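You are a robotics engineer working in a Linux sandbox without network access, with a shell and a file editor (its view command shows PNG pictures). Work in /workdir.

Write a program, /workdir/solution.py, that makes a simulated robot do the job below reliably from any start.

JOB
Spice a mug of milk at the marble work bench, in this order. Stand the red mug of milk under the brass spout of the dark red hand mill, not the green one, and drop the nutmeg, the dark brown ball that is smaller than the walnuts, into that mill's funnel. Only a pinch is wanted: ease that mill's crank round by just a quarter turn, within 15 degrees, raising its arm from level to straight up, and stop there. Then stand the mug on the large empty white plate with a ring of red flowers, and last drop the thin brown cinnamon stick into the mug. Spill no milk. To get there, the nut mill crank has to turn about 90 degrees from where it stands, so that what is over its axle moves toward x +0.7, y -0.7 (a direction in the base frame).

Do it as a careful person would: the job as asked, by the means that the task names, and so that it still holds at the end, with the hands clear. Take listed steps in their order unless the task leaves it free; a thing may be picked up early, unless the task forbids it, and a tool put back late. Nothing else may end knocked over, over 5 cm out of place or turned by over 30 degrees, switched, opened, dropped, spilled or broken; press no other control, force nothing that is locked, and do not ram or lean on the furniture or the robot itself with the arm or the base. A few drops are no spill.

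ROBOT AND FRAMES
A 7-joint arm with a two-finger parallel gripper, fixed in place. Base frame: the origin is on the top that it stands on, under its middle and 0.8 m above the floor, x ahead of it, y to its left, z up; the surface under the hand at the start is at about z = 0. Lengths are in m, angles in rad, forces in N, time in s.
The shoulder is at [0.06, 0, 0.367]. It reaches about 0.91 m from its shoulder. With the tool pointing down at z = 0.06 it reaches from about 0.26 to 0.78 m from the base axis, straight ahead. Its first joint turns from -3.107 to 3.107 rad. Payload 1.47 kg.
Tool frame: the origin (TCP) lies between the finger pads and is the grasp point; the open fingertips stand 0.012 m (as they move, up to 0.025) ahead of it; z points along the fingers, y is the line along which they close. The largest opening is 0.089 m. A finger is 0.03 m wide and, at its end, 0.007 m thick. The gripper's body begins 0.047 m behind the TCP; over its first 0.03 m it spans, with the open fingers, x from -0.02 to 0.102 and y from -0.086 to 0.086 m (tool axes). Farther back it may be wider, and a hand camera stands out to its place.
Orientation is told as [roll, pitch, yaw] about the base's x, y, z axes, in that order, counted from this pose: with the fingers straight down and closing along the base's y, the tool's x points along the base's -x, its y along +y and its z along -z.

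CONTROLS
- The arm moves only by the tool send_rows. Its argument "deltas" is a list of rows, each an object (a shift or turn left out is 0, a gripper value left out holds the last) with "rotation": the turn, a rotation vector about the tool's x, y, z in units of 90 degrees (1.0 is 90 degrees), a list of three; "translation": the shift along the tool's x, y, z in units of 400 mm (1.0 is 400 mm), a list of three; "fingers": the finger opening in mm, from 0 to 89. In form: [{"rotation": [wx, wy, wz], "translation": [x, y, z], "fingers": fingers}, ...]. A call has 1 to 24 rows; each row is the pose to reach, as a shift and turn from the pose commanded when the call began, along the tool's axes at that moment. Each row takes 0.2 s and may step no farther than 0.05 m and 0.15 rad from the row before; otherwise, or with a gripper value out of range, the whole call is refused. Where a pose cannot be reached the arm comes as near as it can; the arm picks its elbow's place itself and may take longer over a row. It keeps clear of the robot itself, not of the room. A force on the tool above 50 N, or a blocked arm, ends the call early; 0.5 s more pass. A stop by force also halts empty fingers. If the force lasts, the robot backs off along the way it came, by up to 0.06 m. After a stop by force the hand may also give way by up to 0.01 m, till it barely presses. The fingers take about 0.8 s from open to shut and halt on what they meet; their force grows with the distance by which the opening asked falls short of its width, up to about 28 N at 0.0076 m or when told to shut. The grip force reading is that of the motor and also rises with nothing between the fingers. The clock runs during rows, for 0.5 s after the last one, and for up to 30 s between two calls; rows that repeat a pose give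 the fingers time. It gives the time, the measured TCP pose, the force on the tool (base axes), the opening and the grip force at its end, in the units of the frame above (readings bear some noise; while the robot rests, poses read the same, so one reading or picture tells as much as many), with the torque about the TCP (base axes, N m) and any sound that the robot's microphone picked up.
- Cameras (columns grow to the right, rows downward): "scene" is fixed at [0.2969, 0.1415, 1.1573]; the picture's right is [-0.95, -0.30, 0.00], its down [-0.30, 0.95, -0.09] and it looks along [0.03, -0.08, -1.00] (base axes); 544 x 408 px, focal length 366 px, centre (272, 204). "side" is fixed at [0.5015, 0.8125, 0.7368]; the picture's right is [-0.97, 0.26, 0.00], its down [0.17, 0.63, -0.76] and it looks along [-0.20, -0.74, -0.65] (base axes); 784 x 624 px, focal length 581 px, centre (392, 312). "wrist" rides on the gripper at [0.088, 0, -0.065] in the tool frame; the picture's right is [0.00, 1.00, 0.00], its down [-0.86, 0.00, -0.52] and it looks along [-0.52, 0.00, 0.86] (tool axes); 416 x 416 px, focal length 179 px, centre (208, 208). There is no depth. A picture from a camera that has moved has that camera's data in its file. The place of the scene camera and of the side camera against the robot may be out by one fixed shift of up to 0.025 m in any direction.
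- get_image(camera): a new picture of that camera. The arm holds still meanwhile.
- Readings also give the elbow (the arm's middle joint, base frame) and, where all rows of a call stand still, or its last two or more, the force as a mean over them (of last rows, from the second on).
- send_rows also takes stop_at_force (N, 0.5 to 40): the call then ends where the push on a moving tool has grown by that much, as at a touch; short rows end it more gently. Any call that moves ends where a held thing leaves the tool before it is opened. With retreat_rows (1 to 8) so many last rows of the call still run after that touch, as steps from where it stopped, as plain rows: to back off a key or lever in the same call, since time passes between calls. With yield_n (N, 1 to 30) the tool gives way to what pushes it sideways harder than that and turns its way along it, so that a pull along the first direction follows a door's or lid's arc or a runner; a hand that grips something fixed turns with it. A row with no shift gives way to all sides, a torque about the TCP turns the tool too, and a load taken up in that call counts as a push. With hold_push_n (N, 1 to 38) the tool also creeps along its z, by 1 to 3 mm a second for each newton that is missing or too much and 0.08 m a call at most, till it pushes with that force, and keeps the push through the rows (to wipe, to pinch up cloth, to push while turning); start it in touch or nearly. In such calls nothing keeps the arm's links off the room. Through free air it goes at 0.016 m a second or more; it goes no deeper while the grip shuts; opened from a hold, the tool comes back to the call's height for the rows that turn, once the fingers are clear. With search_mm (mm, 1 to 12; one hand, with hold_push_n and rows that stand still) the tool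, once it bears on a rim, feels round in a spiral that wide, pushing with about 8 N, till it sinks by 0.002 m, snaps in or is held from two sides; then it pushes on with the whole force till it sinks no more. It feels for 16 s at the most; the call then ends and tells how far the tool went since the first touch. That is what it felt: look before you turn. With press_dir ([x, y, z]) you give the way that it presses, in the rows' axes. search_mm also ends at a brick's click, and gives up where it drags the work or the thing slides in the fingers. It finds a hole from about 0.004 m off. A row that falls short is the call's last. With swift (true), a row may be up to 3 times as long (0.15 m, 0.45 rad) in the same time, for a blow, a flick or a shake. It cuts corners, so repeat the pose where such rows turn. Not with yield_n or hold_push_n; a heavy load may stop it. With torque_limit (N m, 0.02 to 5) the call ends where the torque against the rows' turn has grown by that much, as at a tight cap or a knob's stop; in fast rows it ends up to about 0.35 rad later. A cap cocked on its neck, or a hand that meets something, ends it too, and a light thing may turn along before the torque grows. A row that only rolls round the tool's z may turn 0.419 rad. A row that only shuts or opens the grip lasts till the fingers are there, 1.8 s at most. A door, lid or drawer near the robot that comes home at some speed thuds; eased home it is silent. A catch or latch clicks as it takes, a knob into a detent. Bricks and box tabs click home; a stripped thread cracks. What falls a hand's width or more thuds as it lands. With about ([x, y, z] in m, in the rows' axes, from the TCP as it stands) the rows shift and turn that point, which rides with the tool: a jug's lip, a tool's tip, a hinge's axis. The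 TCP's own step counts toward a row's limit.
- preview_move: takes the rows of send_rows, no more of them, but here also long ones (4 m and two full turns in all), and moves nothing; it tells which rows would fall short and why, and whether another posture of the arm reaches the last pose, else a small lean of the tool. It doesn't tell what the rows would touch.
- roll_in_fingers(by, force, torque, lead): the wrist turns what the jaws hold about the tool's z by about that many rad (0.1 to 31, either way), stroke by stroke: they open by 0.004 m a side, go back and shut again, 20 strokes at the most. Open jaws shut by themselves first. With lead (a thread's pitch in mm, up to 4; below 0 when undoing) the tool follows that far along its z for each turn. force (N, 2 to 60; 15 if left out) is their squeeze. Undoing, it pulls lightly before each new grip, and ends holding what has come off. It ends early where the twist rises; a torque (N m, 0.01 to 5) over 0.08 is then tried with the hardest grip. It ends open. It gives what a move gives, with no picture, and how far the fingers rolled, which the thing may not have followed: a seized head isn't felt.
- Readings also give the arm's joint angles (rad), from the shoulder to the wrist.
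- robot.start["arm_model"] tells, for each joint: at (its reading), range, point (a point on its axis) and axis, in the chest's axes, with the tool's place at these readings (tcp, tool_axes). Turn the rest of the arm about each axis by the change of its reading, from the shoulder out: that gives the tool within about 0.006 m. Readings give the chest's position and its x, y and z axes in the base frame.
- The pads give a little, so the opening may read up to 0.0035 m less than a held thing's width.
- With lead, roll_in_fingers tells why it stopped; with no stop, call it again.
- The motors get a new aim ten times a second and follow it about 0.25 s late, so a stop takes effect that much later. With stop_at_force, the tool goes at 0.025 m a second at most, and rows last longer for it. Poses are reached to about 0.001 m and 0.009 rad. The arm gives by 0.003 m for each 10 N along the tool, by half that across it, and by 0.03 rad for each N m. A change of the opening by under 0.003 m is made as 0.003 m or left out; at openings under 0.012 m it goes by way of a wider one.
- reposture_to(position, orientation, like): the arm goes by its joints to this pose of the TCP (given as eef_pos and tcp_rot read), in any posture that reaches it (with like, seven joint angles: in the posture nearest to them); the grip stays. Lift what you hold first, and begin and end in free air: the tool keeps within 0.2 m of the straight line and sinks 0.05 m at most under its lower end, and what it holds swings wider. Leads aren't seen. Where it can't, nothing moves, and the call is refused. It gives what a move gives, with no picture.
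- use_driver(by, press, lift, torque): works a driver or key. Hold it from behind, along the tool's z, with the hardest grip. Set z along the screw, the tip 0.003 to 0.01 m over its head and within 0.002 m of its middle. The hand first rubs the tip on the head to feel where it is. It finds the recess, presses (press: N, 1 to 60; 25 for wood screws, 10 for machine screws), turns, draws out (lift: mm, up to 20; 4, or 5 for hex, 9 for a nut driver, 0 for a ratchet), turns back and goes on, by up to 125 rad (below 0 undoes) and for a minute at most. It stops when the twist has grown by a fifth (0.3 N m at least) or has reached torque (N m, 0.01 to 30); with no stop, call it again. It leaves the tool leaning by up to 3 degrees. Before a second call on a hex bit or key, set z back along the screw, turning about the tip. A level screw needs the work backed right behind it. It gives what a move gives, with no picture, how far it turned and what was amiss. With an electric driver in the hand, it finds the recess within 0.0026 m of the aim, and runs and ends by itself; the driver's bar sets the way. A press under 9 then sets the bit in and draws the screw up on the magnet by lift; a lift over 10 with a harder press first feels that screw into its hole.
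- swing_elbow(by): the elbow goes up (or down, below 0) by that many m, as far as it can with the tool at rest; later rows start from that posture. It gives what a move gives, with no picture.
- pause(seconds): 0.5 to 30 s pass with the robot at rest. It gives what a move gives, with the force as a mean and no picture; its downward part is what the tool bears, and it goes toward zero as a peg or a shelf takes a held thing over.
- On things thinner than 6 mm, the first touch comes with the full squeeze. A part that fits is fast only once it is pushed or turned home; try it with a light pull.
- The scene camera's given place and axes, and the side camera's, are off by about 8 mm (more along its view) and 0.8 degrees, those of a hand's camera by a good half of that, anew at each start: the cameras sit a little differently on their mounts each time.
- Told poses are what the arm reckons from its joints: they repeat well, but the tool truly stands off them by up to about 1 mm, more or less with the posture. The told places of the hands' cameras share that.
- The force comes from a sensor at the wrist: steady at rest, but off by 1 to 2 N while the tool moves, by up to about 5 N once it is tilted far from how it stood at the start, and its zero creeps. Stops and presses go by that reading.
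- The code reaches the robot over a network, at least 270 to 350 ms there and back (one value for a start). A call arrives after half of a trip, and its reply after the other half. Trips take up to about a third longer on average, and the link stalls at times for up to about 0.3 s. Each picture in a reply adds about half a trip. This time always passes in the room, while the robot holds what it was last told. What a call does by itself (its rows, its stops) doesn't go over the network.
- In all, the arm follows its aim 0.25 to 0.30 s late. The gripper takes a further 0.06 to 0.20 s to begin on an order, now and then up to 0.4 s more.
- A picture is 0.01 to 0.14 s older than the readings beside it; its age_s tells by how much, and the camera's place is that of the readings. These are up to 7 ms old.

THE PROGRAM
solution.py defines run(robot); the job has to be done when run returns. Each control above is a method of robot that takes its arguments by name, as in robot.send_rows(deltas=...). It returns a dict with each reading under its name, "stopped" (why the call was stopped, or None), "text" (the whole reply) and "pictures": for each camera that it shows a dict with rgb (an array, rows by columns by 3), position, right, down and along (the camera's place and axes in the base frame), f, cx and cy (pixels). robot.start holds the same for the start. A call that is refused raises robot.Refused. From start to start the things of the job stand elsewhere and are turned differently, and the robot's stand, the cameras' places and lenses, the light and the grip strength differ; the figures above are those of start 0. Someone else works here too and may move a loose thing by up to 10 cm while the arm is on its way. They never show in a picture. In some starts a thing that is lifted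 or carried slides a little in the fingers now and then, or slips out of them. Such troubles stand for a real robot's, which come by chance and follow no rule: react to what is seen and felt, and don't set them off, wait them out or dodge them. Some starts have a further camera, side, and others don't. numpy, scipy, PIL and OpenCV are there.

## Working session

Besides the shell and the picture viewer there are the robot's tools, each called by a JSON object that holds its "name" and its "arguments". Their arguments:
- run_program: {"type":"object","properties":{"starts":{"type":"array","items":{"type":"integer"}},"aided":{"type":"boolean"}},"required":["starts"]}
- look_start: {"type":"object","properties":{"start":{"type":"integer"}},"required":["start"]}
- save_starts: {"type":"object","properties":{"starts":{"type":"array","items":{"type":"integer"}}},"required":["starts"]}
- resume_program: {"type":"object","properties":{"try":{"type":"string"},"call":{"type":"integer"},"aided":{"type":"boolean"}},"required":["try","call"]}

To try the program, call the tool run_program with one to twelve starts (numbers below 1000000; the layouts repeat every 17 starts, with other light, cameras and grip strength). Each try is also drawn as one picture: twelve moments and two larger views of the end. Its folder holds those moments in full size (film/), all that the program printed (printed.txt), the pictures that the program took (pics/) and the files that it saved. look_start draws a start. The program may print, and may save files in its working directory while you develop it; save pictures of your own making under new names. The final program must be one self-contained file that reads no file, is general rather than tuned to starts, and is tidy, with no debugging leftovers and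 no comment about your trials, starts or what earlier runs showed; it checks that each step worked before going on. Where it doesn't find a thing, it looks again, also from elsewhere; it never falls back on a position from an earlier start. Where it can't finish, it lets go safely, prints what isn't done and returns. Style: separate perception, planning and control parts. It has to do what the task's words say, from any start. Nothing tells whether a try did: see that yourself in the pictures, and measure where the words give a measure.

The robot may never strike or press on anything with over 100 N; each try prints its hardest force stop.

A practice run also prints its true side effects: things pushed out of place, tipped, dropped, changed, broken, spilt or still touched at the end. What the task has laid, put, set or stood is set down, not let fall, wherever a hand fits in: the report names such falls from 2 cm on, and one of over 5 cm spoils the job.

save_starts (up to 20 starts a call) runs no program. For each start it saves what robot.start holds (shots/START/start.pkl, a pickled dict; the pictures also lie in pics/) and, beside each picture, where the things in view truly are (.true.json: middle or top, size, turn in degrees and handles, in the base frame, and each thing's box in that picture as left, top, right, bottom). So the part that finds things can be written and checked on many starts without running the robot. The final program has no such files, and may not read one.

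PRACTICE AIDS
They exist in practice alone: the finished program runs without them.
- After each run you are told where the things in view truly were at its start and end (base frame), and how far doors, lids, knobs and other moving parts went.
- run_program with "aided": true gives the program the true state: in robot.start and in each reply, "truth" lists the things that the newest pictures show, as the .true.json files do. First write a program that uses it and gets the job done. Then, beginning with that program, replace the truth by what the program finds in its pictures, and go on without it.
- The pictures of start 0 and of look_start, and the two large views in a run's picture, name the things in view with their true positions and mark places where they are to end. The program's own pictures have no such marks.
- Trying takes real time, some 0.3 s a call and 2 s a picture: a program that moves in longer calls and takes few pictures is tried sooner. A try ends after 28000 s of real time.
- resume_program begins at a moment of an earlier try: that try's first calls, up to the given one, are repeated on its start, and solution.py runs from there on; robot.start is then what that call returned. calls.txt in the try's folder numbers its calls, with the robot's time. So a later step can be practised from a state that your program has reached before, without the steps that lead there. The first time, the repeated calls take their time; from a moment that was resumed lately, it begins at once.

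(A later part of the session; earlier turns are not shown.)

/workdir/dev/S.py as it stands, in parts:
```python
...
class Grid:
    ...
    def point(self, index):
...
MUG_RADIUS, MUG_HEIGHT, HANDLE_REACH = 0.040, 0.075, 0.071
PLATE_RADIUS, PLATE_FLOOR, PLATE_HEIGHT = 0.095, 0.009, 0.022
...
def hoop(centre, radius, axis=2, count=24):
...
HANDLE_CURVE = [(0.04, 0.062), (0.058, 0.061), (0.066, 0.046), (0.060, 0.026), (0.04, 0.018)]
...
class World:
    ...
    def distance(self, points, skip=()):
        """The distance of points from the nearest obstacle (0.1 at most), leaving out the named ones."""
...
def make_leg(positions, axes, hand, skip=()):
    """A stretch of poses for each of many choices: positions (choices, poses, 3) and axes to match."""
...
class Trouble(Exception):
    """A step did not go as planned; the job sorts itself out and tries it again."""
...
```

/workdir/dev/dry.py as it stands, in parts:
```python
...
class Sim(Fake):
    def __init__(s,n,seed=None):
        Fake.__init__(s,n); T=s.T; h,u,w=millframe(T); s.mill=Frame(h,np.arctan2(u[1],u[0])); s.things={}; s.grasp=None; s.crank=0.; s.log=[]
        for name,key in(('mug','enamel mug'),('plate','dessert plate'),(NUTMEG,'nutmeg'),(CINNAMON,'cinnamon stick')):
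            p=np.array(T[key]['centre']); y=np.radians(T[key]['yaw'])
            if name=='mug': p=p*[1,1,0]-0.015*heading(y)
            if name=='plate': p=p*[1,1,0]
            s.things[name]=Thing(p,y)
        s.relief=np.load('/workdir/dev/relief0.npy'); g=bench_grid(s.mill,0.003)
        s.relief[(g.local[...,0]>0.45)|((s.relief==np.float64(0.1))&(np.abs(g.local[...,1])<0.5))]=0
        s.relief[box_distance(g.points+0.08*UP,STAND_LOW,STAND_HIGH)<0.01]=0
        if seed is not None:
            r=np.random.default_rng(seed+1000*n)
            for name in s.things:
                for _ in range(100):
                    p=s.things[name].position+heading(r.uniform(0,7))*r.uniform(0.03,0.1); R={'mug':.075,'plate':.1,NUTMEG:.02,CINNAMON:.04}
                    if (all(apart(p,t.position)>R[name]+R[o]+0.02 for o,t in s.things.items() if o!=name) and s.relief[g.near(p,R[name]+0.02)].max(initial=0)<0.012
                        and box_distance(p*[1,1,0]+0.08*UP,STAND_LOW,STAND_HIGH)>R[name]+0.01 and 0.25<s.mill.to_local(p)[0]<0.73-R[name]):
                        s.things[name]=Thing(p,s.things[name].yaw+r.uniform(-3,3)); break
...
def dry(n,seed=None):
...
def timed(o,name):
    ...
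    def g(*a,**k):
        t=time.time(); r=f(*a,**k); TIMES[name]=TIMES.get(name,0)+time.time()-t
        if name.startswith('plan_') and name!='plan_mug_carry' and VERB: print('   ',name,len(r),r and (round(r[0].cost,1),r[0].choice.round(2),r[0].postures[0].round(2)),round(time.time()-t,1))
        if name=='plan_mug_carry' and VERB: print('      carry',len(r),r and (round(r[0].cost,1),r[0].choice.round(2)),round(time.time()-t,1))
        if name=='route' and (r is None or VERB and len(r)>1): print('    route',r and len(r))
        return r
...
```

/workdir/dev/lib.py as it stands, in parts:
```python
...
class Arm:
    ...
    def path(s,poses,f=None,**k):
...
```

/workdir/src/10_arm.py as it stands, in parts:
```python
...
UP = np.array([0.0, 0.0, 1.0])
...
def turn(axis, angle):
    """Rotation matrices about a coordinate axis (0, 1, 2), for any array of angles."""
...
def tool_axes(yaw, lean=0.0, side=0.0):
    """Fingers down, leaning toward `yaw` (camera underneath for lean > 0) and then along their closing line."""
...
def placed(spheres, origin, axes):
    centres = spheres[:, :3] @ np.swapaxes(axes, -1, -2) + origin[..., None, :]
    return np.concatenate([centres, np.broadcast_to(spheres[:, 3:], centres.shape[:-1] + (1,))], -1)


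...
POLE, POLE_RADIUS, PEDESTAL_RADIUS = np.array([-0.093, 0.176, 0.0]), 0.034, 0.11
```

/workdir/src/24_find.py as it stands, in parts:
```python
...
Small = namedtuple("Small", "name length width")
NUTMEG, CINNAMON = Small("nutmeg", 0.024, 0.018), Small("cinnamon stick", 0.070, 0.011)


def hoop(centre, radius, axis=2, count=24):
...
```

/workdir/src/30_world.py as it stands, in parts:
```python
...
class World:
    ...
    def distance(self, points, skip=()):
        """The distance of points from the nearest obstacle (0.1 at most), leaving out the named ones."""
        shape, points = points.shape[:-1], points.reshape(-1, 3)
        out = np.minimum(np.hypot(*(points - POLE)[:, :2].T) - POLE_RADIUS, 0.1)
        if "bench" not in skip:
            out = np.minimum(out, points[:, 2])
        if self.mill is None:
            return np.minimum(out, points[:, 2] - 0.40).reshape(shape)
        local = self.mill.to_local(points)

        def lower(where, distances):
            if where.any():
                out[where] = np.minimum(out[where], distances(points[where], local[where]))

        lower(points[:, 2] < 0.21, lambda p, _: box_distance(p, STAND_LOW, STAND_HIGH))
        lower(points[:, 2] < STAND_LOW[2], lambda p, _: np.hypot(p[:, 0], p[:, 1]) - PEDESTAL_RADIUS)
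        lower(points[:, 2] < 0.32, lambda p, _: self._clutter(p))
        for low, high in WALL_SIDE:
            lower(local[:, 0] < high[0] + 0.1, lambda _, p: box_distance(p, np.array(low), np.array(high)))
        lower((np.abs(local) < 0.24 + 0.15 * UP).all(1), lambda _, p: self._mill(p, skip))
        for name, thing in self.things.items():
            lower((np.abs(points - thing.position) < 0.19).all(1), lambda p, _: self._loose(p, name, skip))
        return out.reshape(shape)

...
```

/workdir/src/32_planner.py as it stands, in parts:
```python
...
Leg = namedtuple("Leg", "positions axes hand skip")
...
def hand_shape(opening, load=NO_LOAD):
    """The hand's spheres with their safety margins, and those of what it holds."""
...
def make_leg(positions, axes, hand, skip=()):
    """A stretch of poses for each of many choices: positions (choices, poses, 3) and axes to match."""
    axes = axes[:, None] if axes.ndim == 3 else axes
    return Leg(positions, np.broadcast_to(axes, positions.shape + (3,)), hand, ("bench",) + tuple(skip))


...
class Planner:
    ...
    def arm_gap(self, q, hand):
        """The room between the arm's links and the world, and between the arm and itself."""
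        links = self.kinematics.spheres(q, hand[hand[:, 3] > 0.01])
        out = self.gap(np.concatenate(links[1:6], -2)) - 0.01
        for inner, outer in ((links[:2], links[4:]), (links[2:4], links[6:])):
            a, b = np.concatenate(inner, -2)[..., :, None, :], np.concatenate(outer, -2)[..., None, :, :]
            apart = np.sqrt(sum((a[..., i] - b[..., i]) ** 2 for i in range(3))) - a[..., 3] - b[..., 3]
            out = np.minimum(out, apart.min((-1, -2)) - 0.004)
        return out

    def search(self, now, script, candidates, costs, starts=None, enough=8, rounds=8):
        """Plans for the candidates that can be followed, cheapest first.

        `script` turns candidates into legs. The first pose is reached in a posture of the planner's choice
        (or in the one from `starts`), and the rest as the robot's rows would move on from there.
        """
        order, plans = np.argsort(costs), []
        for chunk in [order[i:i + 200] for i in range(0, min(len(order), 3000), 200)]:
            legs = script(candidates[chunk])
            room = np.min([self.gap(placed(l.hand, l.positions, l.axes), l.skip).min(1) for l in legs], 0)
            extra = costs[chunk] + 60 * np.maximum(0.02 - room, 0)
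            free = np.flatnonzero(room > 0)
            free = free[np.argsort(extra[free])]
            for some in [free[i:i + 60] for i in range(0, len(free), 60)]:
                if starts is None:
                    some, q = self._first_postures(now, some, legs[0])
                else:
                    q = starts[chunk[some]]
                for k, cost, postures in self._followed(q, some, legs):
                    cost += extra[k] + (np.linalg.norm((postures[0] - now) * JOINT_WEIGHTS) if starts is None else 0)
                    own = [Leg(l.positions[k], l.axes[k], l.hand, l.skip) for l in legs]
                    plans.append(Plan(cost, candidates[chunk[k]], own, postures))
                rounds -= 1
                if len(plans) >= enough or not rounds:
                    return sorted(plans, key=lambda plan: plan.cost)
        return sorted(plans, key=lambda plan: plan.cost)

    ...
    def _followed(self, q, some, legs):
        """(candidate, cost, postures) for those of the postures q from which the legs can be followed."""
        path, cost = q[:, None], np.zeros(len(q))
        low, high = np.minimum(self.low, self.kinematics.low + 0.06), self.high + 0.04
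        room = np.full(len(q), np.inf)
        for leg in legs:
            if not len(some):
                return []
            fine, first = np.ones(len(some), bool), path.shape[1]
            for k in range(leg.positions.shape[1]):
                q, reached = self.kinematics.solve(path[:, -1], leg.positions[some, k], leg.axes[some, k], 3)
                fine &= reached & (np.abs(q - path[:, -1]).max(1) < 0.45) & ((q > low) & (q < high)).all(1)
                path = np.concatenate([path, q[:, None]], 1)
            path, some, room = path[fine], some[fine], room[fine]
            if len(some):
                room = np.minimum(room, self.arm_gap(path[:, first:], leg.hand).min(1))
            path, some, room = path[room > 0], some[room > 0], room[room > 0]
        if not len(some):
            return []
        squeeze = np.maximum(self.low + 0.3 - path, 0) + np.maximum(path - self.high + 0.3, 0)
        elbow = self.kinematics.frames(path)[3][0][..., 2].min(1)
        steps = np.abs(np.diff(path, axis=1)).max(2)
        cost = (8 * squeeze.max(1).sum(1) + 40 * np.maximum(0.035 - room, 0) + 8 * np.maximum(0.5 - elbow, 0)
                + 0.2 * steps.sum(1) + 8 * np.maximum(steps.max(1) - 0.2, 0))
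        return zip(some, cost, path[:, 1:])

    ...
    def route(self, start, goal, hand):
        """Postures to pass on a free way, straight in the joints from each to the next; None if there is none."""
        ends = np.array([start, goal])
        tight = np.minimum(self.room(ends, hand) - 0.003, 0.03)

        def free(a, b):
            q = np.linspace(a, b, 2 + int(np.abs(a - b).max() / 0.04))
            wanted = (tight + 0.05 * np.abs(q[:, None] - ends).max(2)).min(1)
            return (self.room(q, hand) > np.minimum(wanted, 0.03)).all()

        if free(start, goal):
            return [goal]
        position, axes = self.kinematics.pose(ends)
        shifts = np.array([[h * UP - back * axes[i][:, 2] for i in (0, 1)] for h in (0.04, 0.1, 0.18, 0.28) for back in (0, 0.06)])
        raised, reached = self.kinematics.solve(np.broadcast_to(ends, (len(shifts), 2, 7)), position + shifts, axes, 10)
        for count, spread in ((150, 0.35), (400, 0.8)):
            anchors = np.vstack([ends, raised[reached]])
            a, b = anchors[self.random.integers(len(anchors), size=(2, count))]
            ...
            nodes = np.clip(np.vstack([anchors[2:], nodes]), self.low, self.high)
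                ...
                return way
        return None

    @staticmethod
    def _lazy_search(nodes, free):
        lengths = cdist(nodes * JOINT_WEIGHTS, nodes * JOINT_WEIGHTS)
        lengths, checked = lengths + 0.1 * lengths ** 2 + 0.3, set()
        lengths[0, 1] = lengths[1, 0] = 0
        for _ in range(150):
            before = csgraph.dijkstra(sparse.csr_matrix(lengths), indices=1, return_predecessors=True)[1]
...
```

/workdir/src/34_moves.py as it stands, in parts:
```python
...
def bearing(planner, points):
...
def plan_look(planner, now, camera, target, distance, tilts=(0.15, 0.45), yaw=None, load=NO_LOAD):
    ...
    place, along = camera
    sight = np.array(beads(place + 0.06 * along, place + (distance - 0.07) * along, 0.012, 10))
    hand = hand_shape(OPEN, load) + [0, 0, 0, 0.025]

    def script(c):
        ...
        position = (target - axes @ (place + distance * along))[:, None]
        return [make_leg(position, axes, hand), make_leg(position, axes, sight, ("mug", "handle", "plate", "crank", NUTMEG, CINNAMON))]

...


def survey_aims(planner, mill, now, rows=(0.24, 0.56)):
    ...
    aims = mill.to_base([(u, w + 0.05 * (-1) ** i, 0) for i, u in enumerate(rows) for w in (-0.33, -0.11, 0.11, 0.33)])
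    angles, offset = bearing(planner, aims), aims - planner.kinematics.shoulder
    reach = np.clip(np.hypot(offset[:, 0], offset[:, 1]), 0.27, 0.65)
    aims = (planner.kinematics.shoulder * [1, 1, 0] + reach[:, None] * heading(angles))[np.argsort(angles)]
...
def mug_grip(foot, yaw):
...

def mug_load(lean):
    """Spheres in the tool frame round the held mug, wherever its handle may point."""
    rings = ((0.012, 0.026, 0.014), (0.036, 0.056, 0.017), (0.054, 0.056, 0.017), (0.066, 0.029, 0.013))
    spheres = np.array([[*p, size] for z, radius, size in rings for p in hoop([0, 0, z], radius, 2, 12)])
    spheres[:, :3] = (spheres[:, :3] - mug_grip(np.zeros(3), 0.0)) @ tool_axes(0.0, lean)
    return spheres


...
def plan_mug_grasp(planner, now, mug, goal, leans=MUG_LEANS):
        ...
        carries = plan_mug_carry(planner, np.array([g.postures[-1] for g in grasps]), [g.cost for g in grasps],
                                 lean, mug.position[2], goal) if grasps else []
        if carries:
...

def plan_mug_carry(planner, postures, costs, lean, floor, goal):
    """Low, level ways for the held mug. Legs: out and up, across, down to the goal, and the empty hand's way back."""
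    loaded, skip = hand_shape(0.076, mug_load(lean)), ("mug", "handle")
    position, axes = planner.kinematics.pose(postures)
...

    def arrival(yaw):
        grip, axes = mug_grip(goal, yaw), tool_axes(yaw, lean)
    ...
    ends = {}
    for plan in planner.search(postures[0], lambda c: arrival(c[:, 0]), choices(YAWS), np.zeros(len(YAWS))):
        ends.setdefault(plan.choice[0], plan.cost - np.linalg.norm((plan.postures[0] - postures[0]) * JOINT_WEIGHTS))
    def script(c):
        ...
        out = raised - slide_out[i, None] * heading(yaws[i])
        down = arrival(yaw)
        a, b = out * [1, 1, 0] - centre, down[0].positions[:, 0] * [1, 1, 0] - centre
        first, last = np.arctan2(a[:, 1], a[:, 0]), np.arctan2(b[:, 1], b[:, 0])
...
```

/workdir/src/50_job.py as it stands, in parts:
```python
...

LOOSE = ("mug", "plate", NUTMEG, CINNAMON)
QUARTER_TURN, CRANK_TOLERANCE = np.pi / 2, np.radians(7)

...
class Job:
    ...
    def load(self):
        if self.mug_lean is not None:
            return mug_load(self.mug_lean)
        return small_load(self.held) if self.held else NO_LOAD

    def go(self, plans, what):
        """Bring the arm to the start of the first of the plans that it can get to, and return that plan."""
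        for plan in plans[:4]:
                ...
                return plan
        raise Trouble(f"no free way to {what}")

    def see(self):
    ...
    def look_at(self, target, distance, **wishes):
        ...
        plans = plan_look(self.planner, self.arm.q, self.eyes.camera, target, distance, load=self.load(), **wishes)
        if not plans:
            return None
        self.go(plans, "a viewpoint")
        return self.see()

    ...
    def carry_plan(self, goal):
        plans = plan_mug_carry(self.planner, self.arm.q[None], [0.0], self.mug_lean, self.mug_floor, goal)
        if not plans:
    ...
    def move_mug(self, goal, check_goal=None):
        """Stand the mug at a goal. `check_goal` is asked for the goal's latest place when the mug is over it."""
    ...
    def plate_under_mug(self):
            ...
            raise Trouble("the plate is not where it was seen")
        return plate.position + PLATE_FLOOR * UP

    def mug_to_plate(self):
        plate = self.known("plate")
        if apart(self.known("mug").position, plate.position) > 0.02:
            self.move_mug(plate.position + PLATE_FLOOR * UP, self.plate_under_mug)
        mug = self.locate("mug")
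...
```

```bash
cd /workdir; python3 - <<'E'
s=open('/workdir/src/30_world.py').read()
s=s.replace("""            return np.minimum(out, points[:, 2] - 0.40).reshape(shape)""","""            return np.minimum(out, np.inf if "clutter" in skip else points[:, 2] - 0.40).reshape(shape)""")
s=s.replace("""lower(points[:, 2] < 0.32, lambda""","""lower((points[:, 2] < 0.32) & ("clutter" not in skip), lambda""")
open('/workdir/src/30_world.py','w').write(s)
s=open('/workdir/src/34_moves.py').read()
s=s.replace("""make_leg(position, axes, sight, ("mug", "handle", "plate", "crank", NUTMEG, CINNAMON))""","""make_leg(position, axes, sight, LOOSE + ("handle", "crank", "clutter"))""")
open('/workdir/src/34_moves.py','w').write(s)
s=open('/workdir/src/50_job.py').read()
s=s.replace("""LOOSE = ("mug", "plate", NUTMEG, CINNAMON)\n""","")
open('/workdir/src/50_job.py','w').write(s)
s=open('/workdir/src/24_find.py').read()
s=s.replace("""Small("cinnamon stick", 0.070, 0.011)\n""","""Small("cinnamon stick", 0.070, 0.011)\nLOOSE = ("mug", "plate", NUTMEG, CINNAMON)\n""")
open('/workdir/src/24_find.py','w').write(s)
E
python3 dev/build.py; export OMP_NUM_THREADS=1 OPENBLAS_NUM_THREADS=1; (timeout 500 python3 dev/dry.py 0 1 2 3 4 5 6 7 8 > /tmp/d1.txt 2>&1 &  timeout 500 python3 dev/dry.py 9 10 11 12 13 14 15 16 > /tmp/d2.txt 2>&1; wait); cat /tmp/d1.txt /tmp/d2.txt | cut -c1-260
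```

```text
== 0 None The job is done.
   wall 4 sim 156 calls 127 ['mug tilt45u', 'nut tilt17t', 'cra tilt50u', 'mug tilt45u', 'cin tilt26t'] {'plan_look': 0.4, 'route': 0.1, 'plan_mug_carry': 2.1, 'plan_mug_grasp': 1.5, 'plan_pick': 0.1, 'plan_drop': 0.2, 'plan_crank': 0.2}
== 1 None The job is done.
   wall 4 sim 160 calls 126 ['mug tilt45u', 'nut tilt9u', 'cra tilt50u', 'mug tilt45u', 'cin tilt9t'] {'plan_look': 0.4, 'route': 0.2, 'plan_mug_carry': 2.3, 'plan_mug_grasp': 1.4, 'plan_pick': 0.2, 'plan_drop': 0.3, 'plan_crank': 0.2}
== 2 None     route None
    route None
    route None
    route None
Trouble: no free way to a viewpoint.
    route None
    route None
    route None
    route None
Trouble: no free way to a viewpoint.
    route None
    route None
    route None
    route None
Trouble: no free way to a viewpoint.
    route None
    route None
    route None
    route None
Trouble: no free way to a viewpoint.
    route None
    route None
    route None
    route None
Trouble: no free way to a viewpoint.
Not done: find the things; stand the mug under the spout; drop the nutmeg into the funnel; turn the crank by a quarter turn; stand the mug on the plate; drop the cinnamon stick into the mug.
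   wall 17 sim 41 calls 27 [] {'plan_look': 0.4, 'route': 16.2}
== 3 None The job is done.
   wall 5 sim 161 calls 127 ['mug tilt45u', 'nut tilt0u', 'cra tilt50u', 'mug tilt45u', 'cin tilt17u'] {'plan_look': 0.5, 'route': 0.2, 'plan_mug_carry': 2.7, 'plan_mug_grasp': 1.9, 'plan_pick': 0.2, 'plan_drop': 0.3, 'plan_crank': 0.3}
== 4 None The job is done.
   wall 8 sim 172 calls 135 ['mug tilt38u', 'nut tilt26t', 'cra tilt50u', 'mug tilt45u', 'cin tilt9u'] {'plan_look': 0.4, 'route': 0.3, 'plan_mug_carry': 5.2, 'plan_mug_grasp': 4.5, 'plan_pick': 0.3, 'plan_drop': 0.3, 'plan_crank': 0.4}
/workdir/dev/dry.py:45: RuntimeWarning: invalid value encountered in arccos
  s.grasp=(n,R.T@(t.position-p),t.yaw-np.arctan2(-R[0,1],R[1,1])); s.w={'mug':0.075,'crank':0.022}.get(n) or n.width; s.log.append(f'{called(n)[:3]} tilt{np.degrees(np.arccos(-R[2,2])):.0f}{"u" if R[2,0]<0 else "t"}')
== 5 None The job is done.
   wall 6 sim 162 calls 128 ['mug tilt45u', 'nut tiltnant', 'cra tilt50u', 'mug tilt45u', 'cin tilt0u'] {'plan_look': 0.5, 'route': 0.2, 'plan_mug_carry': 3.9, 'plan_mug_grasp': 3.1, 'plan_pick': 0.2, 'plan_drop': 0.4, 'plan_crank': 0.3}
== 6 None     route None
    route None
    route None
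Trouble: no free way to take the mug.
Trouble: no free way to take the mug.
Trouble: no free way to take the mug.
Trouble: no free way to take the mug.
Trouble: no free way to take the mug.
Not done: stand the mug on the plate; drop the cinnamon stick into the mug.
   wall 6 sim 120 calls 98 ['mug tilt45u', 'nut tiltnant', 'cra tilt61t'] {'plan_look': 0.4, 'route': 3.2, 'plan_mug_carry': 1.3, 'plan_mug_grasp': 1.6, 'plan_pick': 0.1, 'plan_drop': 0.2, 'plan_crank': 0.2}
== 7 None The job is done.
   wall 6 sim 168 calls 131 ['mug tilt45u', 'nut tilt17t', 'cra tilt50t', 'mug tilt45u', 'cin tilt9t'] {'plan_look': 0.5, 'route': 1.2, 'plan_mug_carry': 2.7, 'plan_mug_grasp': 1.8, 'plan_pick': 0.2, 'plan_drop': 0.3, 'plan_crank': 0.3}
== 8 None The job is done.
   wall 5 sim 161 calls 129 ['mug tilt45u', 'nut tilt0t', 'cra tilt50u', 'mug tilt45u', 'cin tilt17u'] {'plan_look': 0.5, 'route': 0.4, 'plan_mug_carry': 2.8, 'plan_mug_grasp': 1.8, 'plan_pick': 0.2, 'plan_drop': 0.3, 'plan_crank': 0.3}
== 9 None The job is done.
   wall 4 sim 165 calls 128 ['mug tilt45u', 'nut tilt0t', 'cra tilt50u', 'mug tilt45u', 'cin tilt26u'] {'plan_look': 0.4, 'route': 0.4, 'plan_mug_carry': 2.0, 'plan_mug_grasp': 1.4, 'plan_pick': 0.1, 'plan_drop': 0.2, 'plan_crank': 0.2}
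== 10 None The job is done.
   wall 4 sim 148 calls 129 ['mug tilt45u', 'nut tilt0t', 'cra tilt50u', 'mug tilt45u', 'cin tilt26u'] {'plan_look': 0.4, 'route': 0.3, 'plan_mug_carry': 2.4, 'plan_mug_grasp': 1.5, 'plan_pick': 0.2, 'plan_drop': 0.3, 'plan_crank': 0.2}
== 11 None The job is done.
   wall 5 sim 159 calls 129 ['mug tilt45u', 'nut tilt9t', 'cra tilt50u', 'mug tilt45u', 'cin tilt0u'] {'plan_look': 0.5, 'route': 0.2, 'plan_mug_carry': 2.5, 'plan_mug_grasp': 1.9, 'plan_pick': 0.2, 'plan_drop': 0.2, 'plan_crank': 0.3}
== 12 None     route None
The job is done.
   wall 6 sim 174 calls 133 ['mug tilt45u', 'nut tilt9t', 'cra tilt62t', 'mug tilt45u', 'cin tilt9t'] {'plan_look': 0.5, 'route': 1.2, 'plan_mug_carry': 2.6, 'plan_mug_grasp': 1.9, 'plan_pick': 0.2, 'plan_drop': 0.3, 'plan_crank': 0.2}
== 13 None The job is done.
   wall 5 sim 175 calls 135 ['mug tilt45u', 'nut tilt0t', 'cra tilt50u', 'mug tilt45u', 'cin tilt17t'] {'plan_look': 0.6, 'route': 0.8, 'plan_mug_carry': 2.7, 'plan_mug_grasp': 1.8, 'plan_pick': 0.2, 'plan_drop': 0.3, 'plan_crank': 0.2}
== 14 None The job is done.
   wall 5 sim 165 calls 130 ['mug tilt45u', 'nut tilt0u', 'cra tilt50u', 'mug tilt45u', 'cin tilt17u'] {'plan_look': 0.5, 'route': 0.2, 'plan_mug_carry': 2.7, 'plan_mug_grasp': 1.8, 'plan_pick': 0.2, 'plan_drop': 0.3, 'plan_crank': 0.2}
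== 15 None The job is done.
   wall 5 sim 163 calls 129 ['mug tilt45u', 'nut tilt17t', 'cra tilt50t', 'mug tilt45u', 'cin tilt17u'] {'plan_look': 0.5, 'route': 0.3, 'plan_mug_carry': 2.6, 'plan_mug_grasp': 1.7, 'plan_pick': 0.2, 'plan_drop': 0.3, 'plan_crank': 0.3}
== 16 None Trouble: the fingers did not close on the cinnamon stick.
The job is done.
   wall 5 sim 175 calls 141 ['mug tilt45u', 'nut tilt17t', 'cra tilt50u', 'mug tilt45u', 'cin tilt26t'] {'plan_look': 0.5, 'route': 0.1, 'plan_mug_carry': 2.5, 'plan_mug_grasp': 1.6, 'plan_pick': 0.2, 'plan_drop': 0.3, 'plan_crank': 0.2}
```

```bash
cd /workdir; python3 - <<'E'
import cv2,numpy as np
ims=[]
for s in (2,6):
    a=cv2.imread(f'shots/{s}/pics/000_scene.png'); b=cv2.imread(f'shots/{s}/pics/000_side.png')
    ims.append(np.hstack([cv2.resize(a,(720,540)),cv2.resize(b,(680,540))]))
cv2.imwrite('v/m.png',np.vstack(ims))
E
```

```text
(no output)
```

View /workdir/v/m.png

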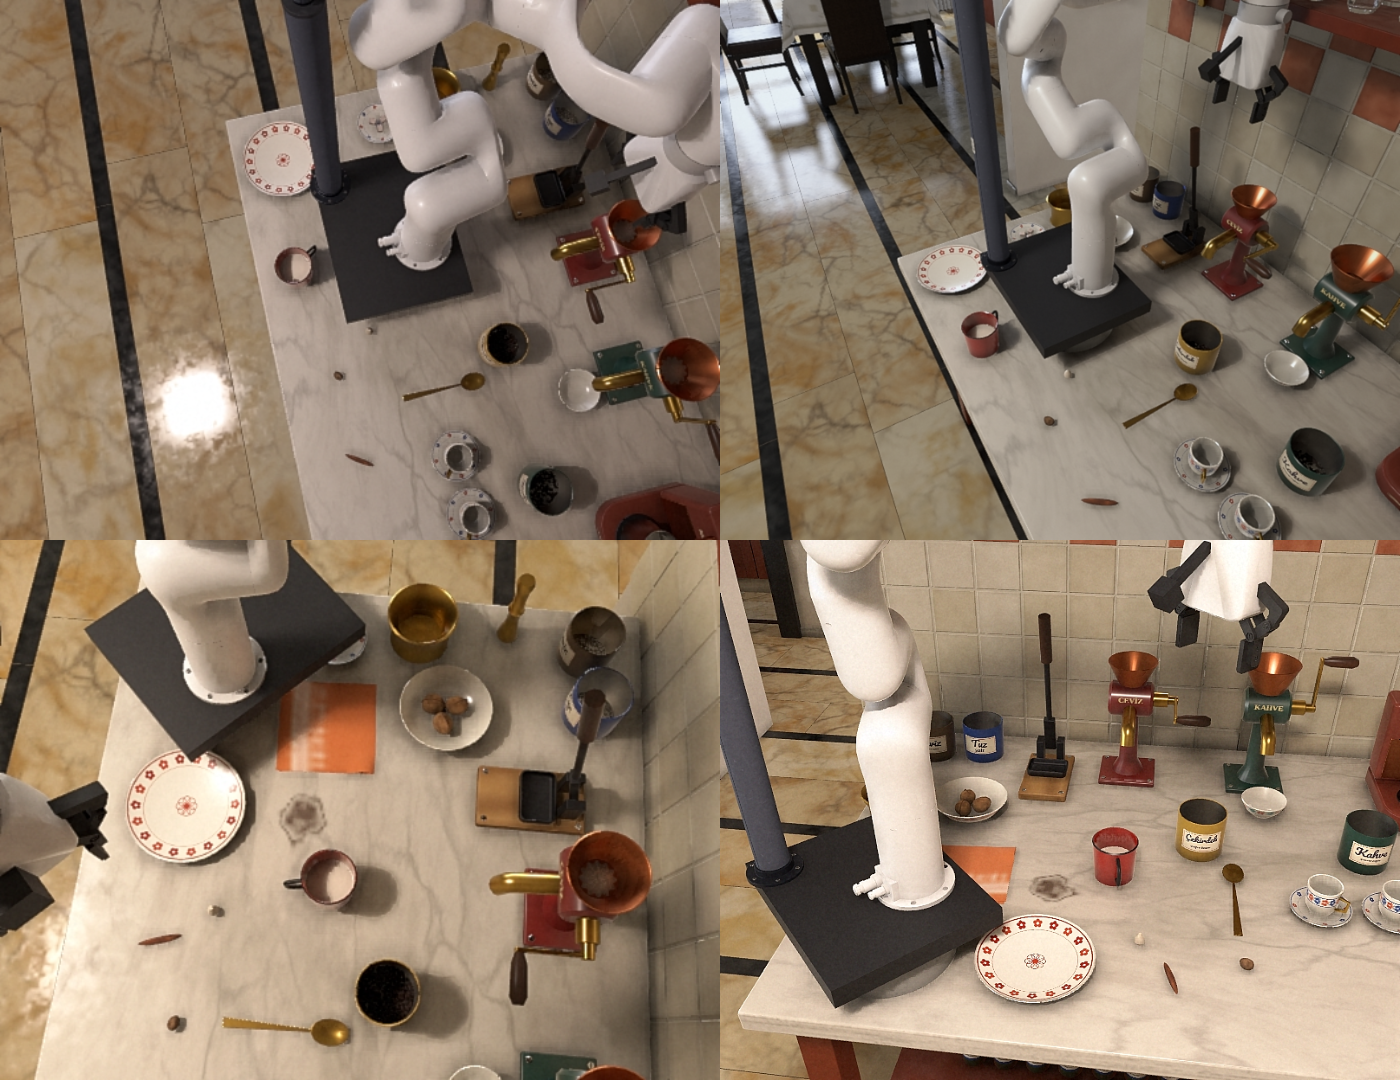

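```bash
cd /workdir; python3 - <<'E'
import re
def sub(f,a,b):
    s=open('/workdir/src/'+f).read(); assert a in s,(f,a); open('/workdir/src/'+f,'w').write(s.replace(a,b))
sub('10_arm.py',"""    centres = spheres[:, :3] @ np.swapaxes(axes, -1, -2) + origin[..., None, :]
    return np.concatenate([centres, np.broadcast_to(spheres[:, 3:], centres.shape[:-1] + (1,))], -1)""","""    centres = spheres[..., :3] @ np.swapaxes(axes, -1, -2) + origin[..., None, :]
    return np.concatenate([centres, np.broadcast_to(spheres[..., 3:], centres.shape[:-1] + (1,))], -1)""")
sub('32_planner.py',"""    return Leg(positions, np.broadcast_to(axes, positions.shape + (3,)), hand, ("bench",) + tuple(skip))""","""    hand = np.broadcast_to(hand, (len(positions),) + hand.shape[-2:])[:, None]
    return Leg(positions, np.broadcast_to(axes, positions.shape + (3,)), hand, ("bench",) + tuple(skip))""")
sub('32_planner.py',"hand[hand[:, 3] > 0.01])","hand[..., hand.reshape(-1, *hand.shape[-2:])[0, :, 3] > 0.0125, :])")
sub('32_planner.py',"Leg(l.positions[k], l.axes[k], l.hand, l.skip)","Leg(l.positions[k], l.axes[k], l.hand[k], l.skip)")
sub('32_planner.py',"self.arm_gap(path[:, first:], leg.hand)","self.arm_gap(path[:, first:], leg.hand[some])")
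sub('34_moves.py','''def mug_load(lean):
    """Spheres in the tool frame round the held mug, wherever its handle may point."""
    rings = ((0.012, 0.026, 0.014), (0.036, 0.056, 0.017), (0.054, 0.056, 0.017), (0.066, 0.029, 0.013))
    spheres = np.array([[*p, size] for z, radius, size in rings for p in hoop([0, 0, z], radius, 2, 12)])
    spheres[:, :3] = (spheres[:, :3] - mug_grip(np.zeros(3), 0.0)) @ tool_axes(0.0, lean)
    return spheres
''','''def mug_load(lean, handle):
    """Spheres in the tool frame round the held mug; `handle` is its handle's direction, counted from the tool's yaw."""
    rings = ((0.010, 0.026, 0.013), (0.036, 0.018, 0.024), (0.066, 0.029, 0.014))
    spheres = np.array([[*p, size] for z, radius, size in rings for p in hoop([0, 0, z], radius, 2, 10)]
                       + [[r, 0, z, 0.0135] for r, z in HANDLE_CURVE[1:4]])
    spheres[:, :3] = (spheres[:, :3] @ turn(2, handle).T - mug_grip(np.zeros(3), 0.0)) @ tool_axes(0.0, lean)
    return spheres


def mug_place_on(world, plate):
    """Where the mug is to stand: in the middle of the plate, or as near to it as leaves room round the mug."""
    places = np.vstack([hoop(plate.position + PLATE_FLOOR * UP, r) for r in (0, 0.006, 0.012, 0.018)])
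    room = world.distance(places[:, None] + np.outer([0.04, 0.07], UP), LOOSE + ("handle", "bench", "clutter")).min(1)
    return places[np.argmax(np.minimum(room, MUG_RADIUS + 0.025) - 0.1 * np.linalg.norm(places - places[0], axis=1))]
''')
sub('34_moves.py',"""                                 lean, mug.position[2], goal) if grasps else []""","""                                 lean, [mug.yaw - g.choice[0] for g in grasps], mug.position[2], goal) if grasps else []""")
sub('34_moves.py',"def plan_mug_carry(planner, postures, costs, lean, floor, goal):","def plan_mug_carry(planner, postures, costs, lean, handles, floor, goal):")
sub('34_moves.py',"""    loaded, skip = hand_shape(0.076, mug_load(lean)), ("mug", "handle")""","""    hands, skip = np.array([hand_shape(0.076, mug_load(lean, handle)) for handle in handles]), ("mug", "handle")""")
sub('34_moves.py',"def arrival(yaw):","def arrival(yaw, loaded):")
sub('34_moves.py',"lambda c: arrival(c[:, 0])","lambda c: arrival(c[:, 0], hands[0, :-3])")
sub('34_moves.py',"        down = arrival(yaw)\n","        loaded = hands[i]\n        down = arrival(yaw, loaded)\n")
sub('50_job.py',"return mug_load(self.mug_lean)","return mug_load(self.mug_lean, self.mug_handle)")
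sub('50_job.py',"self.mug_lean, self.mug_floor, goal)","self.mug_lean, [self.mug_handle], self.mug_floor, goal)")
sub('50_job.py',"return plate.position + PLATE_FLOOR * UP","return mug_place_on(self.world, plate)")
sub('50_job.py',"self.move_mug(plate.position + PLATE_FLOOR * UP, self.plate_under_mug)","self.move_mug(mug_place_on(self.world, plate), self.plate_under_mug)")
sub('50_job.py',"plate.position) > 0.02:","plate.position) > 0.026:")
sub('50_job.py',""".position) > 0.02:
            raise Trouble("the mug does not stand in""",""".position) > 0.026:
            raise Trouble("the mug does not stand in""")
sub('34_moves.py',"""    angles, offset = bearing(planner, aims), aims - planner.kinematics.shoulder
""","""    behind = bearing(planner, POLE)
    angles, offset = behind - (behind - bearing(planner, aims)) % (2 * np.pi), aims - planner.kinematics.shoulder
""")
sub('50_job.py',"""        if not plans:
            return None
        self.go(plans, "a viewpoint")
        return self.see()""","""        return self.see() if self.try_to_go(plans) else None""")
sub('50_job.py','''    def go(self, plans, what):
        """Bring the arm to the start of the first of the plans that it can get to, and return that plan."""''','''    def try_to_go(self, plans):
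        """Bring the arm to the start of the first of the plans that it can get to, and return that plan."""''')
sub('50_job.py','''        raise Trouble(f"no free way to {what}")
''','''        return None

    def go(self, plans, what):
        plan = self.try_to_go(plans)
        if not plan:
            raise Trouble(f"no free way to {what}")
        return plan
''')
s=open('/workdir/dev/dry.py').read()
s=s.replace("print('    route',r and len(r))","print('    route',r and len(r),a[1].round(2),a[2].round(2),a[0].room(np.array(a[1:3]),a[3]).round(3))").replace("np.arccos(-R[2,2])","np.arccos(min(1,-R[2,2]))")
open('/workdir/dev/dry.py','w').write(s)
E
python3 dev/build.py; export OMP_NUM_THREADS=1 OPENBLAS_NUM_THREADS=1; (timeout 500 python3 dev/dry.py -v 2 > /tmp/d1.txt 2>&1 &  timeout 500 python3 dev/dry.py -v 6 16 > /tmp/d2.txt 2>&1; wait); cat /tmp/d1.txt /tmp/d2.txt | sed 's/np.float64//; s/array//g; s/  */ /g' | cut -c1-200 | head -150
```

```text
== 2 None Traceback (most recent call last):
 File "/workdir/dev/dry.py", line 73, in <module>
 signal.alarm(280); dry(*[int(x) for x in a.split(':')])
 ~~~^^^^^^^^^^^^^^^^^^^^^^^^^^^^^^^^^
 File "/workdir/dev/dry.py", line 55, in dry
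 t=time.time(); print(f'== {n} {seed}',end=' '); S.run(sim)
 ~~~~~^^^^^
 File "/workdir/dev/S.py", line 1640, in run
 if not job.attempt(step):
 ~~~~~~~~~~~^^^^^^
 File "/workdir/dev/S.py", line 1623, in attempt
 step()
 ~~~~^^
 File "/workdir/dev/S.py", line 1406, in survey
 views += filter(None, [self.look_at(aim, 0.47, tilts=(0.1, 0.3), yaw=yaw)])
 ~~~~~~~~~~~~^^^^^^^^^^^^^^^^^^^^^^^^^^^^^^^^^^^^^^
 File "/workdir/dev/S.py", line 1359, in look_at
 plans = plan_look(self.planner, self.arm.q, self.eyes.camera, target, distance, load=self.load(), **wishes)
 File "/workdir/dev/dry.py", line 61, in g
 t=time.time(); r=f(*a,**k); TIMES[name]=TIMES.get(name,0)+time.time()-t
 ~^^^^^^^^
 File "/workdir/dev/S.py", line 1058, in plan_look
 return planner.search(now, script, candidates, costs)
 ~~~~~~~~~~~~~~^^^^^^^^^^^^^^^^^^^^^^^^^^^^^^^^
 File "/workdir/dev/S.py", line 923, in search
 for k, cost, postures in self._followed(q, some, legs):
 ~~~~~~~~~~~~~~^^^^^^^^^^^^^^^
 File "/workdir/dev/S.py", line 959, in _followed
 room = np.minimum(room, self.arm_gap(path[:, first:], leg.hand[some]).min(1))
 ~~~~~~~~~~~~^^^^^^^^^^^^^^^^^^^^^^^^^^^^^^^^^
 File "/workdir/dev/S.py", line 902, in arm_gap
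 out = np.minimum(out, apart.min((-1, -2)) - 0.004)
 ~~~~~~~~~^^^^^^^^^^
 return umr_minimum(a, axis, None, out, keepdims, initial, where)
ValueError: zero-size to reduction operation minimum which has no identity
== 6 None Traceback (most recent call last):
 File "/workdir/dev/dry.py", line 73, in <module>
 signal.alarm(280); dry(*[int(x) for x in a.split(':')])
 ~~~^^^^^^^^^^^^^^^^^^^^^^^^^^^^^^^^^
 File "/workdir/dev/dry.py", line 55, in dry
 t=time.time(); print(f'== {n} {seed}',end=' '); S.run(sim)
 ~~~~~^^^^^
 File "/workdir/dev/S.py", line 1640, in run
 if not job.attempt(step):
 ~~~~~~~~~~~^^^^^^
 File "/workdir/dev/S.py", line 1623, in attempt
 step()
 ~~~~^^
 File "/workdir/dev/S.py", line 1406, in survey
 views += filter(None, [self.look_at(aim, 0.47, tilts=(0.1, 0.3), yaw=yaw)])
 ~~~~~~~~~~~~^^^^^^^^^^^^^^^^^^^^^^^^^^^^^^^^^^^^^^
 File "/workdir/dev/S.py", line 1359, in look_at
 plans = plan_look(self.planner, self.arm.q, self.eyes.camera, target, distance, load=self.load(), **wishes)
 File "/workdir/dev/dry.py", line 61, in g
 t=time.time(); r=f(*a,**k); TIMES[name]=TIMES.get(name,0)+time.time()-t
 ~^^^^^^^^
 File "/workdir/dev/S.py", line 1058, in plan_look
 return planner.search(now, script, candidates, costs)
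 ~~~~~~~~~~~~~~^^^^^^^^^^^^^^^^^^^^^^^^^^^^^^^^
 File "/workdir/dev/S.py", line 923, in search
 for k, cost, postures in self._followed(q, some, legs):
 ~~~~~~~~~~~~~~^^^^^^^^^^^^^^^
 File "/workdir/dev/S.py", line 959, in _followed
 room = np.minimum(room, self.arm_gap(path[:, first:], leg.hand[some]).min(1))
 ~~~~~~~~~~~~^^^^^^^^^^^^^^^^^^^^^^^^^^^^^^^^^
 File "/workdir/dev/S.py", line 902, in arm_gap
 out = np.minimum(out, apart.min((-1, -2)) - 0.004)
 ~~~~~~~~~^^^^^^^^^^
 return umr_minimum(a, axis, None, out, keepdims, initial, where)
ValueError: zero-size to reduction operation minimum which has no identity
```

```bash
cd /workdir; sed -i 's/along, 0.012, 10))/along, 0.013, 10))/' src/34_moves.py; python3 dev/build.py; export OMP_NUM_THREADS=1 OPENBLAS_NUM_THREADS=1; (timeout 500 python3 dev/dry.py -v 2 > /tmp/d1.txt 2>&1 &  timeout 500 python3 dev/dry.py -v 6 16 > /tmp/d2.txt 2>&1; wait); cat /tmp/d1.txt /tmp/d2.txt | sed 's/np.float64//; s/array//g; s/  */ /g' | cut -c1-200 | head -150
```

```text
== 2 None plan_look 6 ((6.7), ([1.05, 0.1 ]), ([ 2.59, -0.29, -0.58, 2.18, 0.21, 1.46, -2.19])) 0.0
 route 4 [-1.38 -0.88 0.52 2.08 0.4 1.85 2.22] [ 2.59 -0.29 -0.58 2.18 0.21 1.46 -2.19] [-0.007 0.031]
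 plan_look 188 ((1.5), ([1.05, 0.3 ]), ([ 1.91, -1.01, -0.62, 2.51, -0.39, 1.76, -2.62])) 0.1
 route 2 [ 2.59 -0.29 -0.58 2.18 0.21 1.46 -2.19] [ 1.91 -1.01 -0.62 2.51 -0.39 1.76 -2.62] [0.031 0.053]
 plan_look 36 ((3.4), ([0. , 0.3]), ([ 0.94, -1.24, -0.74, 2.47, -0.58, 1.97, -2.61])) 0.0
 route 2 [ 1.91 -1.01 -0.62 2.51 -0.39 1.76 -2.62] [ 0.94 -1.24 -0.74 2.47 -0.58 1.97 -2.61] [0.053 0.021]
 plan_look 135 ((1.2), ([5.24, 0.1 ]), ([ 0.35, -0.79, -1.09, 2.11, -0.46, 1.87, -2.59])) 0.0
 route 2 [ 0.94 -1.24 -0.74 2.47 -0.58 1.97 -2.61] [ 0.35 -0.79 -1.09 2.11 -0.46 1.87 -2.59] [0.021 0.053]
 plan_look 205 ((1.2), ([4.19, 0.3 ]), ([ 0.46, -0.34, -1.6 , 1.87, -0.14, 1.4 , -2.13])) 0.0
 plan_look 180 ((1.4), ([4.19, 0.1 ]), ([ 0.07, -0.62, -1.77, 1.57, -0.42, 1.86, -2.7 ])) 0.0
 plan_look 138 ((4.6), ([4.71, 0.1 ]), ([-2.23, -0.42, 0.01, 2.31, -0.26, 1.61, 2.53])) 0.0
 route 2 [ 0.07 -0.62 -1.77 1.57 -0.42 1.86 -2.7 ] [-2.23 -0.42 0.01 2.31 -0.26 1.61 2.53] [0.052 0.053]
 plan_look 45 ((5.3), ([3.93, 0.1 ]), ([-2.59, -0.52, -0.44, 2.34, -0.46, 1.67, 2.6 ])) 0.0
 carry 0 [] 0.0
 carry 0 [] 0.0
 carry 0 [] 0.0
 carry 0 [] 0.0
 plan_mug_grasp 0 [] 0.5
Trouble: no free way to take the mug.
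 carry 0 [] 0.0
 carry 0 [] 0.0
 carry 0 [] 0.0
 carry 0 [] 0.0
 plan_mug_grasp 0 [] 0.3
Trouble: no free way to take the mug.
 carry 0 [] 0.0
 carry 0 [] 0.0
 carry 0 [] 0.0
 carry 0 [] 0.0
 plan_mug_grasp 0 [] 0.3
Trouble: no free way to take the mug.
 carry 0 [] 0.0
 carry 0 [] 0.0
 carry 0 [] 0.0
 carry 0 [] 0.1
 plan_mug_grasp 0 [] 0.3
Trouble: no free way to take the mug.
 carry 0 [] 0.0
 carry 0 [] 0.0
 carry 0 [] 0.0
 carry 0 [] 0.0
 plan_mug_grasp 0 [] 0.3
Trouble: no free way to take the mug.
Not done: stand the mug under the spout; drop the nutmeg into the funnel; turn the crank by a quarter turn; stand the mug on the plate; drop the cinnamon stick into the mug.
 wall 3 sim 40 calls 33 [] {'plan_look': 0.3, 'route': 0.5, 'plan_mug_carry': 0.7, 'plan_mug_grasp': 1.6}
== 6 None plan_look 174 ((2.5), ([0. , 0.1]), ([ 0.78, -0.32, -0.24, 2.21, 0.16, 1.62, -2.6 ])) 0.0
 plan_look 179 ((1.4), ([6.02, 0.3 ]), ([ 0.65, -0.42, -0.48, 2.26, -0.07, 1.48, -2.64])) 0.0
 plan_look 180 ((2.6), ([0.52, 0.3 ]), ([ 0.04, 0.23, -0.33, 1.64, -0.1 , 1.46, 2.35])) 0.0
 plan_look 119 ((2.0), ([0. , 0.3]), ([-0.15, 0.68, -0.44, 1. , 0.15, 1.73, 2.62])) 0.0
 plan_look 143 ((2.5), ([4.71, 0.3 ]), ([-0.59, 0.38, -0.3 , 1.43, 0.26, 1.54, -2.49])) 0.0
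 plan_look 161 ((2.4), ([4.97, 0.3 ]), ([-0.49, -0.42, -0.31, 2.29, 0. , 1.46, -2.59])) 0.0
 plan_look 100 ((2.4), ([6.02, 0.1 ]), ([-0.77, -0.39, -0.02, 2.27, -0.22, 1.64, 2.65])) 0.0
 plan_look 20 ((4.9), ([3.14, 0.1 ]), ([ 1.97, -0.48, 0.76, 2.22, 0.11, 1.68, 2.6 ])) 0.0
 route None [-0.77 -0.39 -0.02 2.27 -0.22 1.64 2.65] [ 1.97 -0.48 0.76 2.22 0.11 1.68 2.6 ] [0.053 0.031]
 route None [-0.77 -0.39 -0.02 2.27 -0.22 1.64 2.65] [ 2.02 -0.46 0.72 2.22 0.09 1.68 2.62] [0.053 0.031]
 route None [-0.77 -0.39 -0.02 2.27 -0.22 1.64 2.65] [ 2.4 -0.36 0.41 2.22 -0.01 1.68 2.76] [0.053 0.019]
 route None [-0.77 -0.39 -0.02 2.27 -0.22 1.64 2.65] [ 2.16 -1.01 0.73 2.55 0.17 1.34 1.3 ] [0.053 0.028]
 carry 57 ((4.4), ([11. , 0.79, 0.04, 0. , 0. ])) 0.6
 plan_mug_grasp 17 ((2.2), ([1.05, 0.78]), ([-0.54, 0.26, -0.26, 2.51, 1.05, 0.99, 0.42])) 0.9
 carry 31 ((2.6), ([0. , 0.79, 0.06, 0. , 0. ])) 0.3
 plan_look 72 ((1.7), ([1.05, 0.7 ]), ([ 0.12, 0.26, -0.13, 2.29, 0.33, 0.54, 1.81])) 0.0
 plan_pick 260 ((1.1), ([0., 0., 0., 0.]), ([-0.59, 0.5 , -0.23, 2.02, 0.18, 0.65, 0.12])) 0.1
 plan_drop 34 ((2.3), ([ 3.93, -0.5 ]), ([-0.08, 0.13, 0.26, 1.93, 0.39, 0.7 , -0.86])) 0.2
 plan_crank 45 ((2.1), ([ 1. , 0. , 0.5 , -0.55]), ([-0.47, 0.36, 0.11, 2.12, 1.53, 0.9 , -0.79])) 0.3
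 route 2 [-0.08 0.13 0.26 1.93 0.39 0.7 -0.86] [-0.47 0.36 0.11 2.12 1.53 0.9 -0.79] [0.049 0.052]
 carry 58 ((4.2), ([9. , 1.31, 0.04, 0. , 0. ])) 0.7
 plan_mug_grasp 12 ((1.9), ([0.79, 0.78]), ([-0.36, 0.33, 0.29, 2.41, 1.8 , 0.51, 0.54])) 0.8
 route 2 [ 0.02 0.36 -0.11 1.65 0.61 0.85 0.37] [-0.36 0.33 0.29 2.41 1.8 0.51 0.54] [0.053 0.052]
 carry 43 ((2.3), ([0. , 1.31, 0.04, 0. , 0. ])) 0.6
 plan_look 97 ((2.5), ([6.02, 0.15]), ([-1.44, 0.37, 0.8 , 2.33, 2.66, -1. , -0.01])) 0.1
 route 2 [-1.02 0.36 -0.42 2.32 0.42 1.29 0.08] [-1.44 0.37 0.8 2.33 2.66 -1. -0.01] [0.052 0.052]
 plan_pick 308 ((0.8), ([3.14, 0. , 0. , 0. ]), ([-1.41, 0.69, 0.7 , 1.88, 2.53, -0.79, -1.48])) 0.1
 plan_drop 171 ((3.1), ([ 0.52, -0.9 ]), ([-0.48, 0.56, 0.32, 2.35, 2.42, -1.2 , -0.05])) 0.1
 plan_look 63 ((1.7), ([0.79, 0.15]), ([-0.7 , -0.14, 0.25, 2.57, 2.71, -0.89, -0.93])) 0.1
The job is done.
 wall 7 sim 155 calls 124 ['mug tilt45u', 'nut tilt0u', 'cra tilt61t', 'mug tilt45u', 'cin tilt0u'] {'plan_look': 0.5, 'route': 2.8, 'plan_mug_carry': 2.2, 'plan_mug_grasp': 1.6, 'plan_pick': 0.3, 'pl
== 16 None plan_look 135 ((2.6), ([5.5, 0.3]), ([-0.28, 0.52, 0.29, 1.23, 0.02, 1.59, -2.37])) 0.0
 plan_look 183 ((2.5), ([5.5, 0.1]), ([-0.55, 0.08, 0.29, 1.8 , 0.19, 1.65, -2.64])) 0.0
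 plan_look 125 ((2.6), ([0.26, 0.1 ]), ([-0.55, -0.39, 0.34, 2.26, -0.09, 1.64, 2.63])) 0.0
 plan_look 130 ((3.1), ([6.02, 0.3 ]), ([-0.48, 0.62, -0.27, 1.07, 0.05, 1.7 , 2.69])) 0.0
 plan_look 170 ((2.6), ([4.71, 0.3 ]), ([-0.45, -0. , -0.43, 1.91, 0.15, 1.42, -2.49])) 0.0
 plan_look 179 ((1.7), ([4.71, 0.3 ]), ([-0.52, -0.46, -0.7 , 2.23, -0.19, 1.5 , -2.67])) 0.1
 plan_look 165 ((2.8), ([5.24, 0.1 ]), ([-1.17, 0.03, -0.59, 1.88, -0.27, 1.58, 2.47])) 0.1
 plan_look 128 ((3.0), ([4.45, 0.3 ]), ([-2.43, -0.79, 0.19, 2.54, 0.02, 1.6 , 2.66])) 0.0
 carry 12 ((6.7), ([14. , 4.45, 0.04, 0. , 0. ])) 0.7
 plan_mug_grasp 5 ((3.3), ([3.67, 0.78]), ([-0.77, 0.97, 1.16, 2.08, -0.8 , 1.68, 0.43])) 1.1
 carry 48 ((3.6), ([0. , 4.45, 0.04, 0.05, 0. ])) 0.3
 plan_look 76 ((1.2), ([4.19, 0.7 ]), ([-1.78, 0.6 , 0.88, 2.03, -0.86, 0.83, -1.42])) 0.0
 plan_pick 56 ((3.1), ([ 0. , 0. , -0.3, 0. ]), ([-1.86, 0.49, 1.4 , 2.58, -0.63, 0.91, -2.65])) 0.1
 plan_drop 38 ((2.2), ([4.71, 0.5 ]), ([-1.94, 0.42, 0.95, 1.71, -0.78, 0.84, -2.24])) 0.2
 route 2 [-1.83 0.46 1.35 2.61 -0.62 0.86 -2.66] [-1.94 0.42 0.95 1.71 -0.78 0.84 -2.24] [0.052 0.047]
 plan_crank 27 ((4.5), ([-1. , -0.1 , 0.7 , -0.35]), ([-1.87, -0.07, 0.55, 2.51, -2.04, 0.3 , 0.68])) 0.2
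 carry 60 ((3.8), ([1. , 4.97, 0.04, 0. , 0. ])) 0.6
 plan_mug_grasp 10 ((1.7), ([4.45, 0.78]), ([-1.43, 0.5 , 0.57, 2.26, -1.77, 0.83, -0.73])) 0.7
 route 2 [-2. 0.26 0.75 1.8 -0.47 0.89 -1.03] [-1.43 0.5 0.57 2.26 -1.77 0.83 -0.73] [0.027 0.052]
 carry 44 ((2.2), ([0. , 5.24, 0.04, 0. , 0. ])) 0.6
 plan_look 275 ((1.2), ([3.93, 0.45]), ([-1.13, 0.57, 1.15, 2.18, -0.69, 0.76, -0.32])) 0.1
 plan_pick 42 ((6.3), ([ 0. , 0. , -0.45, -0.08]), ([-1.4 , 0.67, 0.81, 2.27, 2.65, -0.93, 0.75])) 0.1
Trouble: the fingers did not close on the cinnamon stick.
 plan_pick 54 ((3.2), ([ 0. , 0. , -0.45, 0. ]), ([-1.53, 0.69, 0.87, 2.29, 2.63, -0.92, 0.67])) 0.1
 plan_drop 280 ((2.8), ([0.52, 0.45]), ([-1.27, 0.64, 1.35, 2.12, 2.41, -0.56, -0.05])) 0.2
 plan_look 203 ((0.9), ([2.62, 0.15]), ([-0.89, 0.57, 1.33, 2.13, 1.98, -0.95, -1.53])) 0.1
The job is done.
 wall 5 sim 175 calls 141 ['mug tilt45u', 'nut tilt17t', 'cra tilt50u', 'mug tilt45u', 'cin tilt26t'] {'plan_look': 0.6, 'route': 0.1, 'plan_mug_carry': 2.3, 'plan_mug_grasp': 1.7, 'plan_pick': 0.2, '
```

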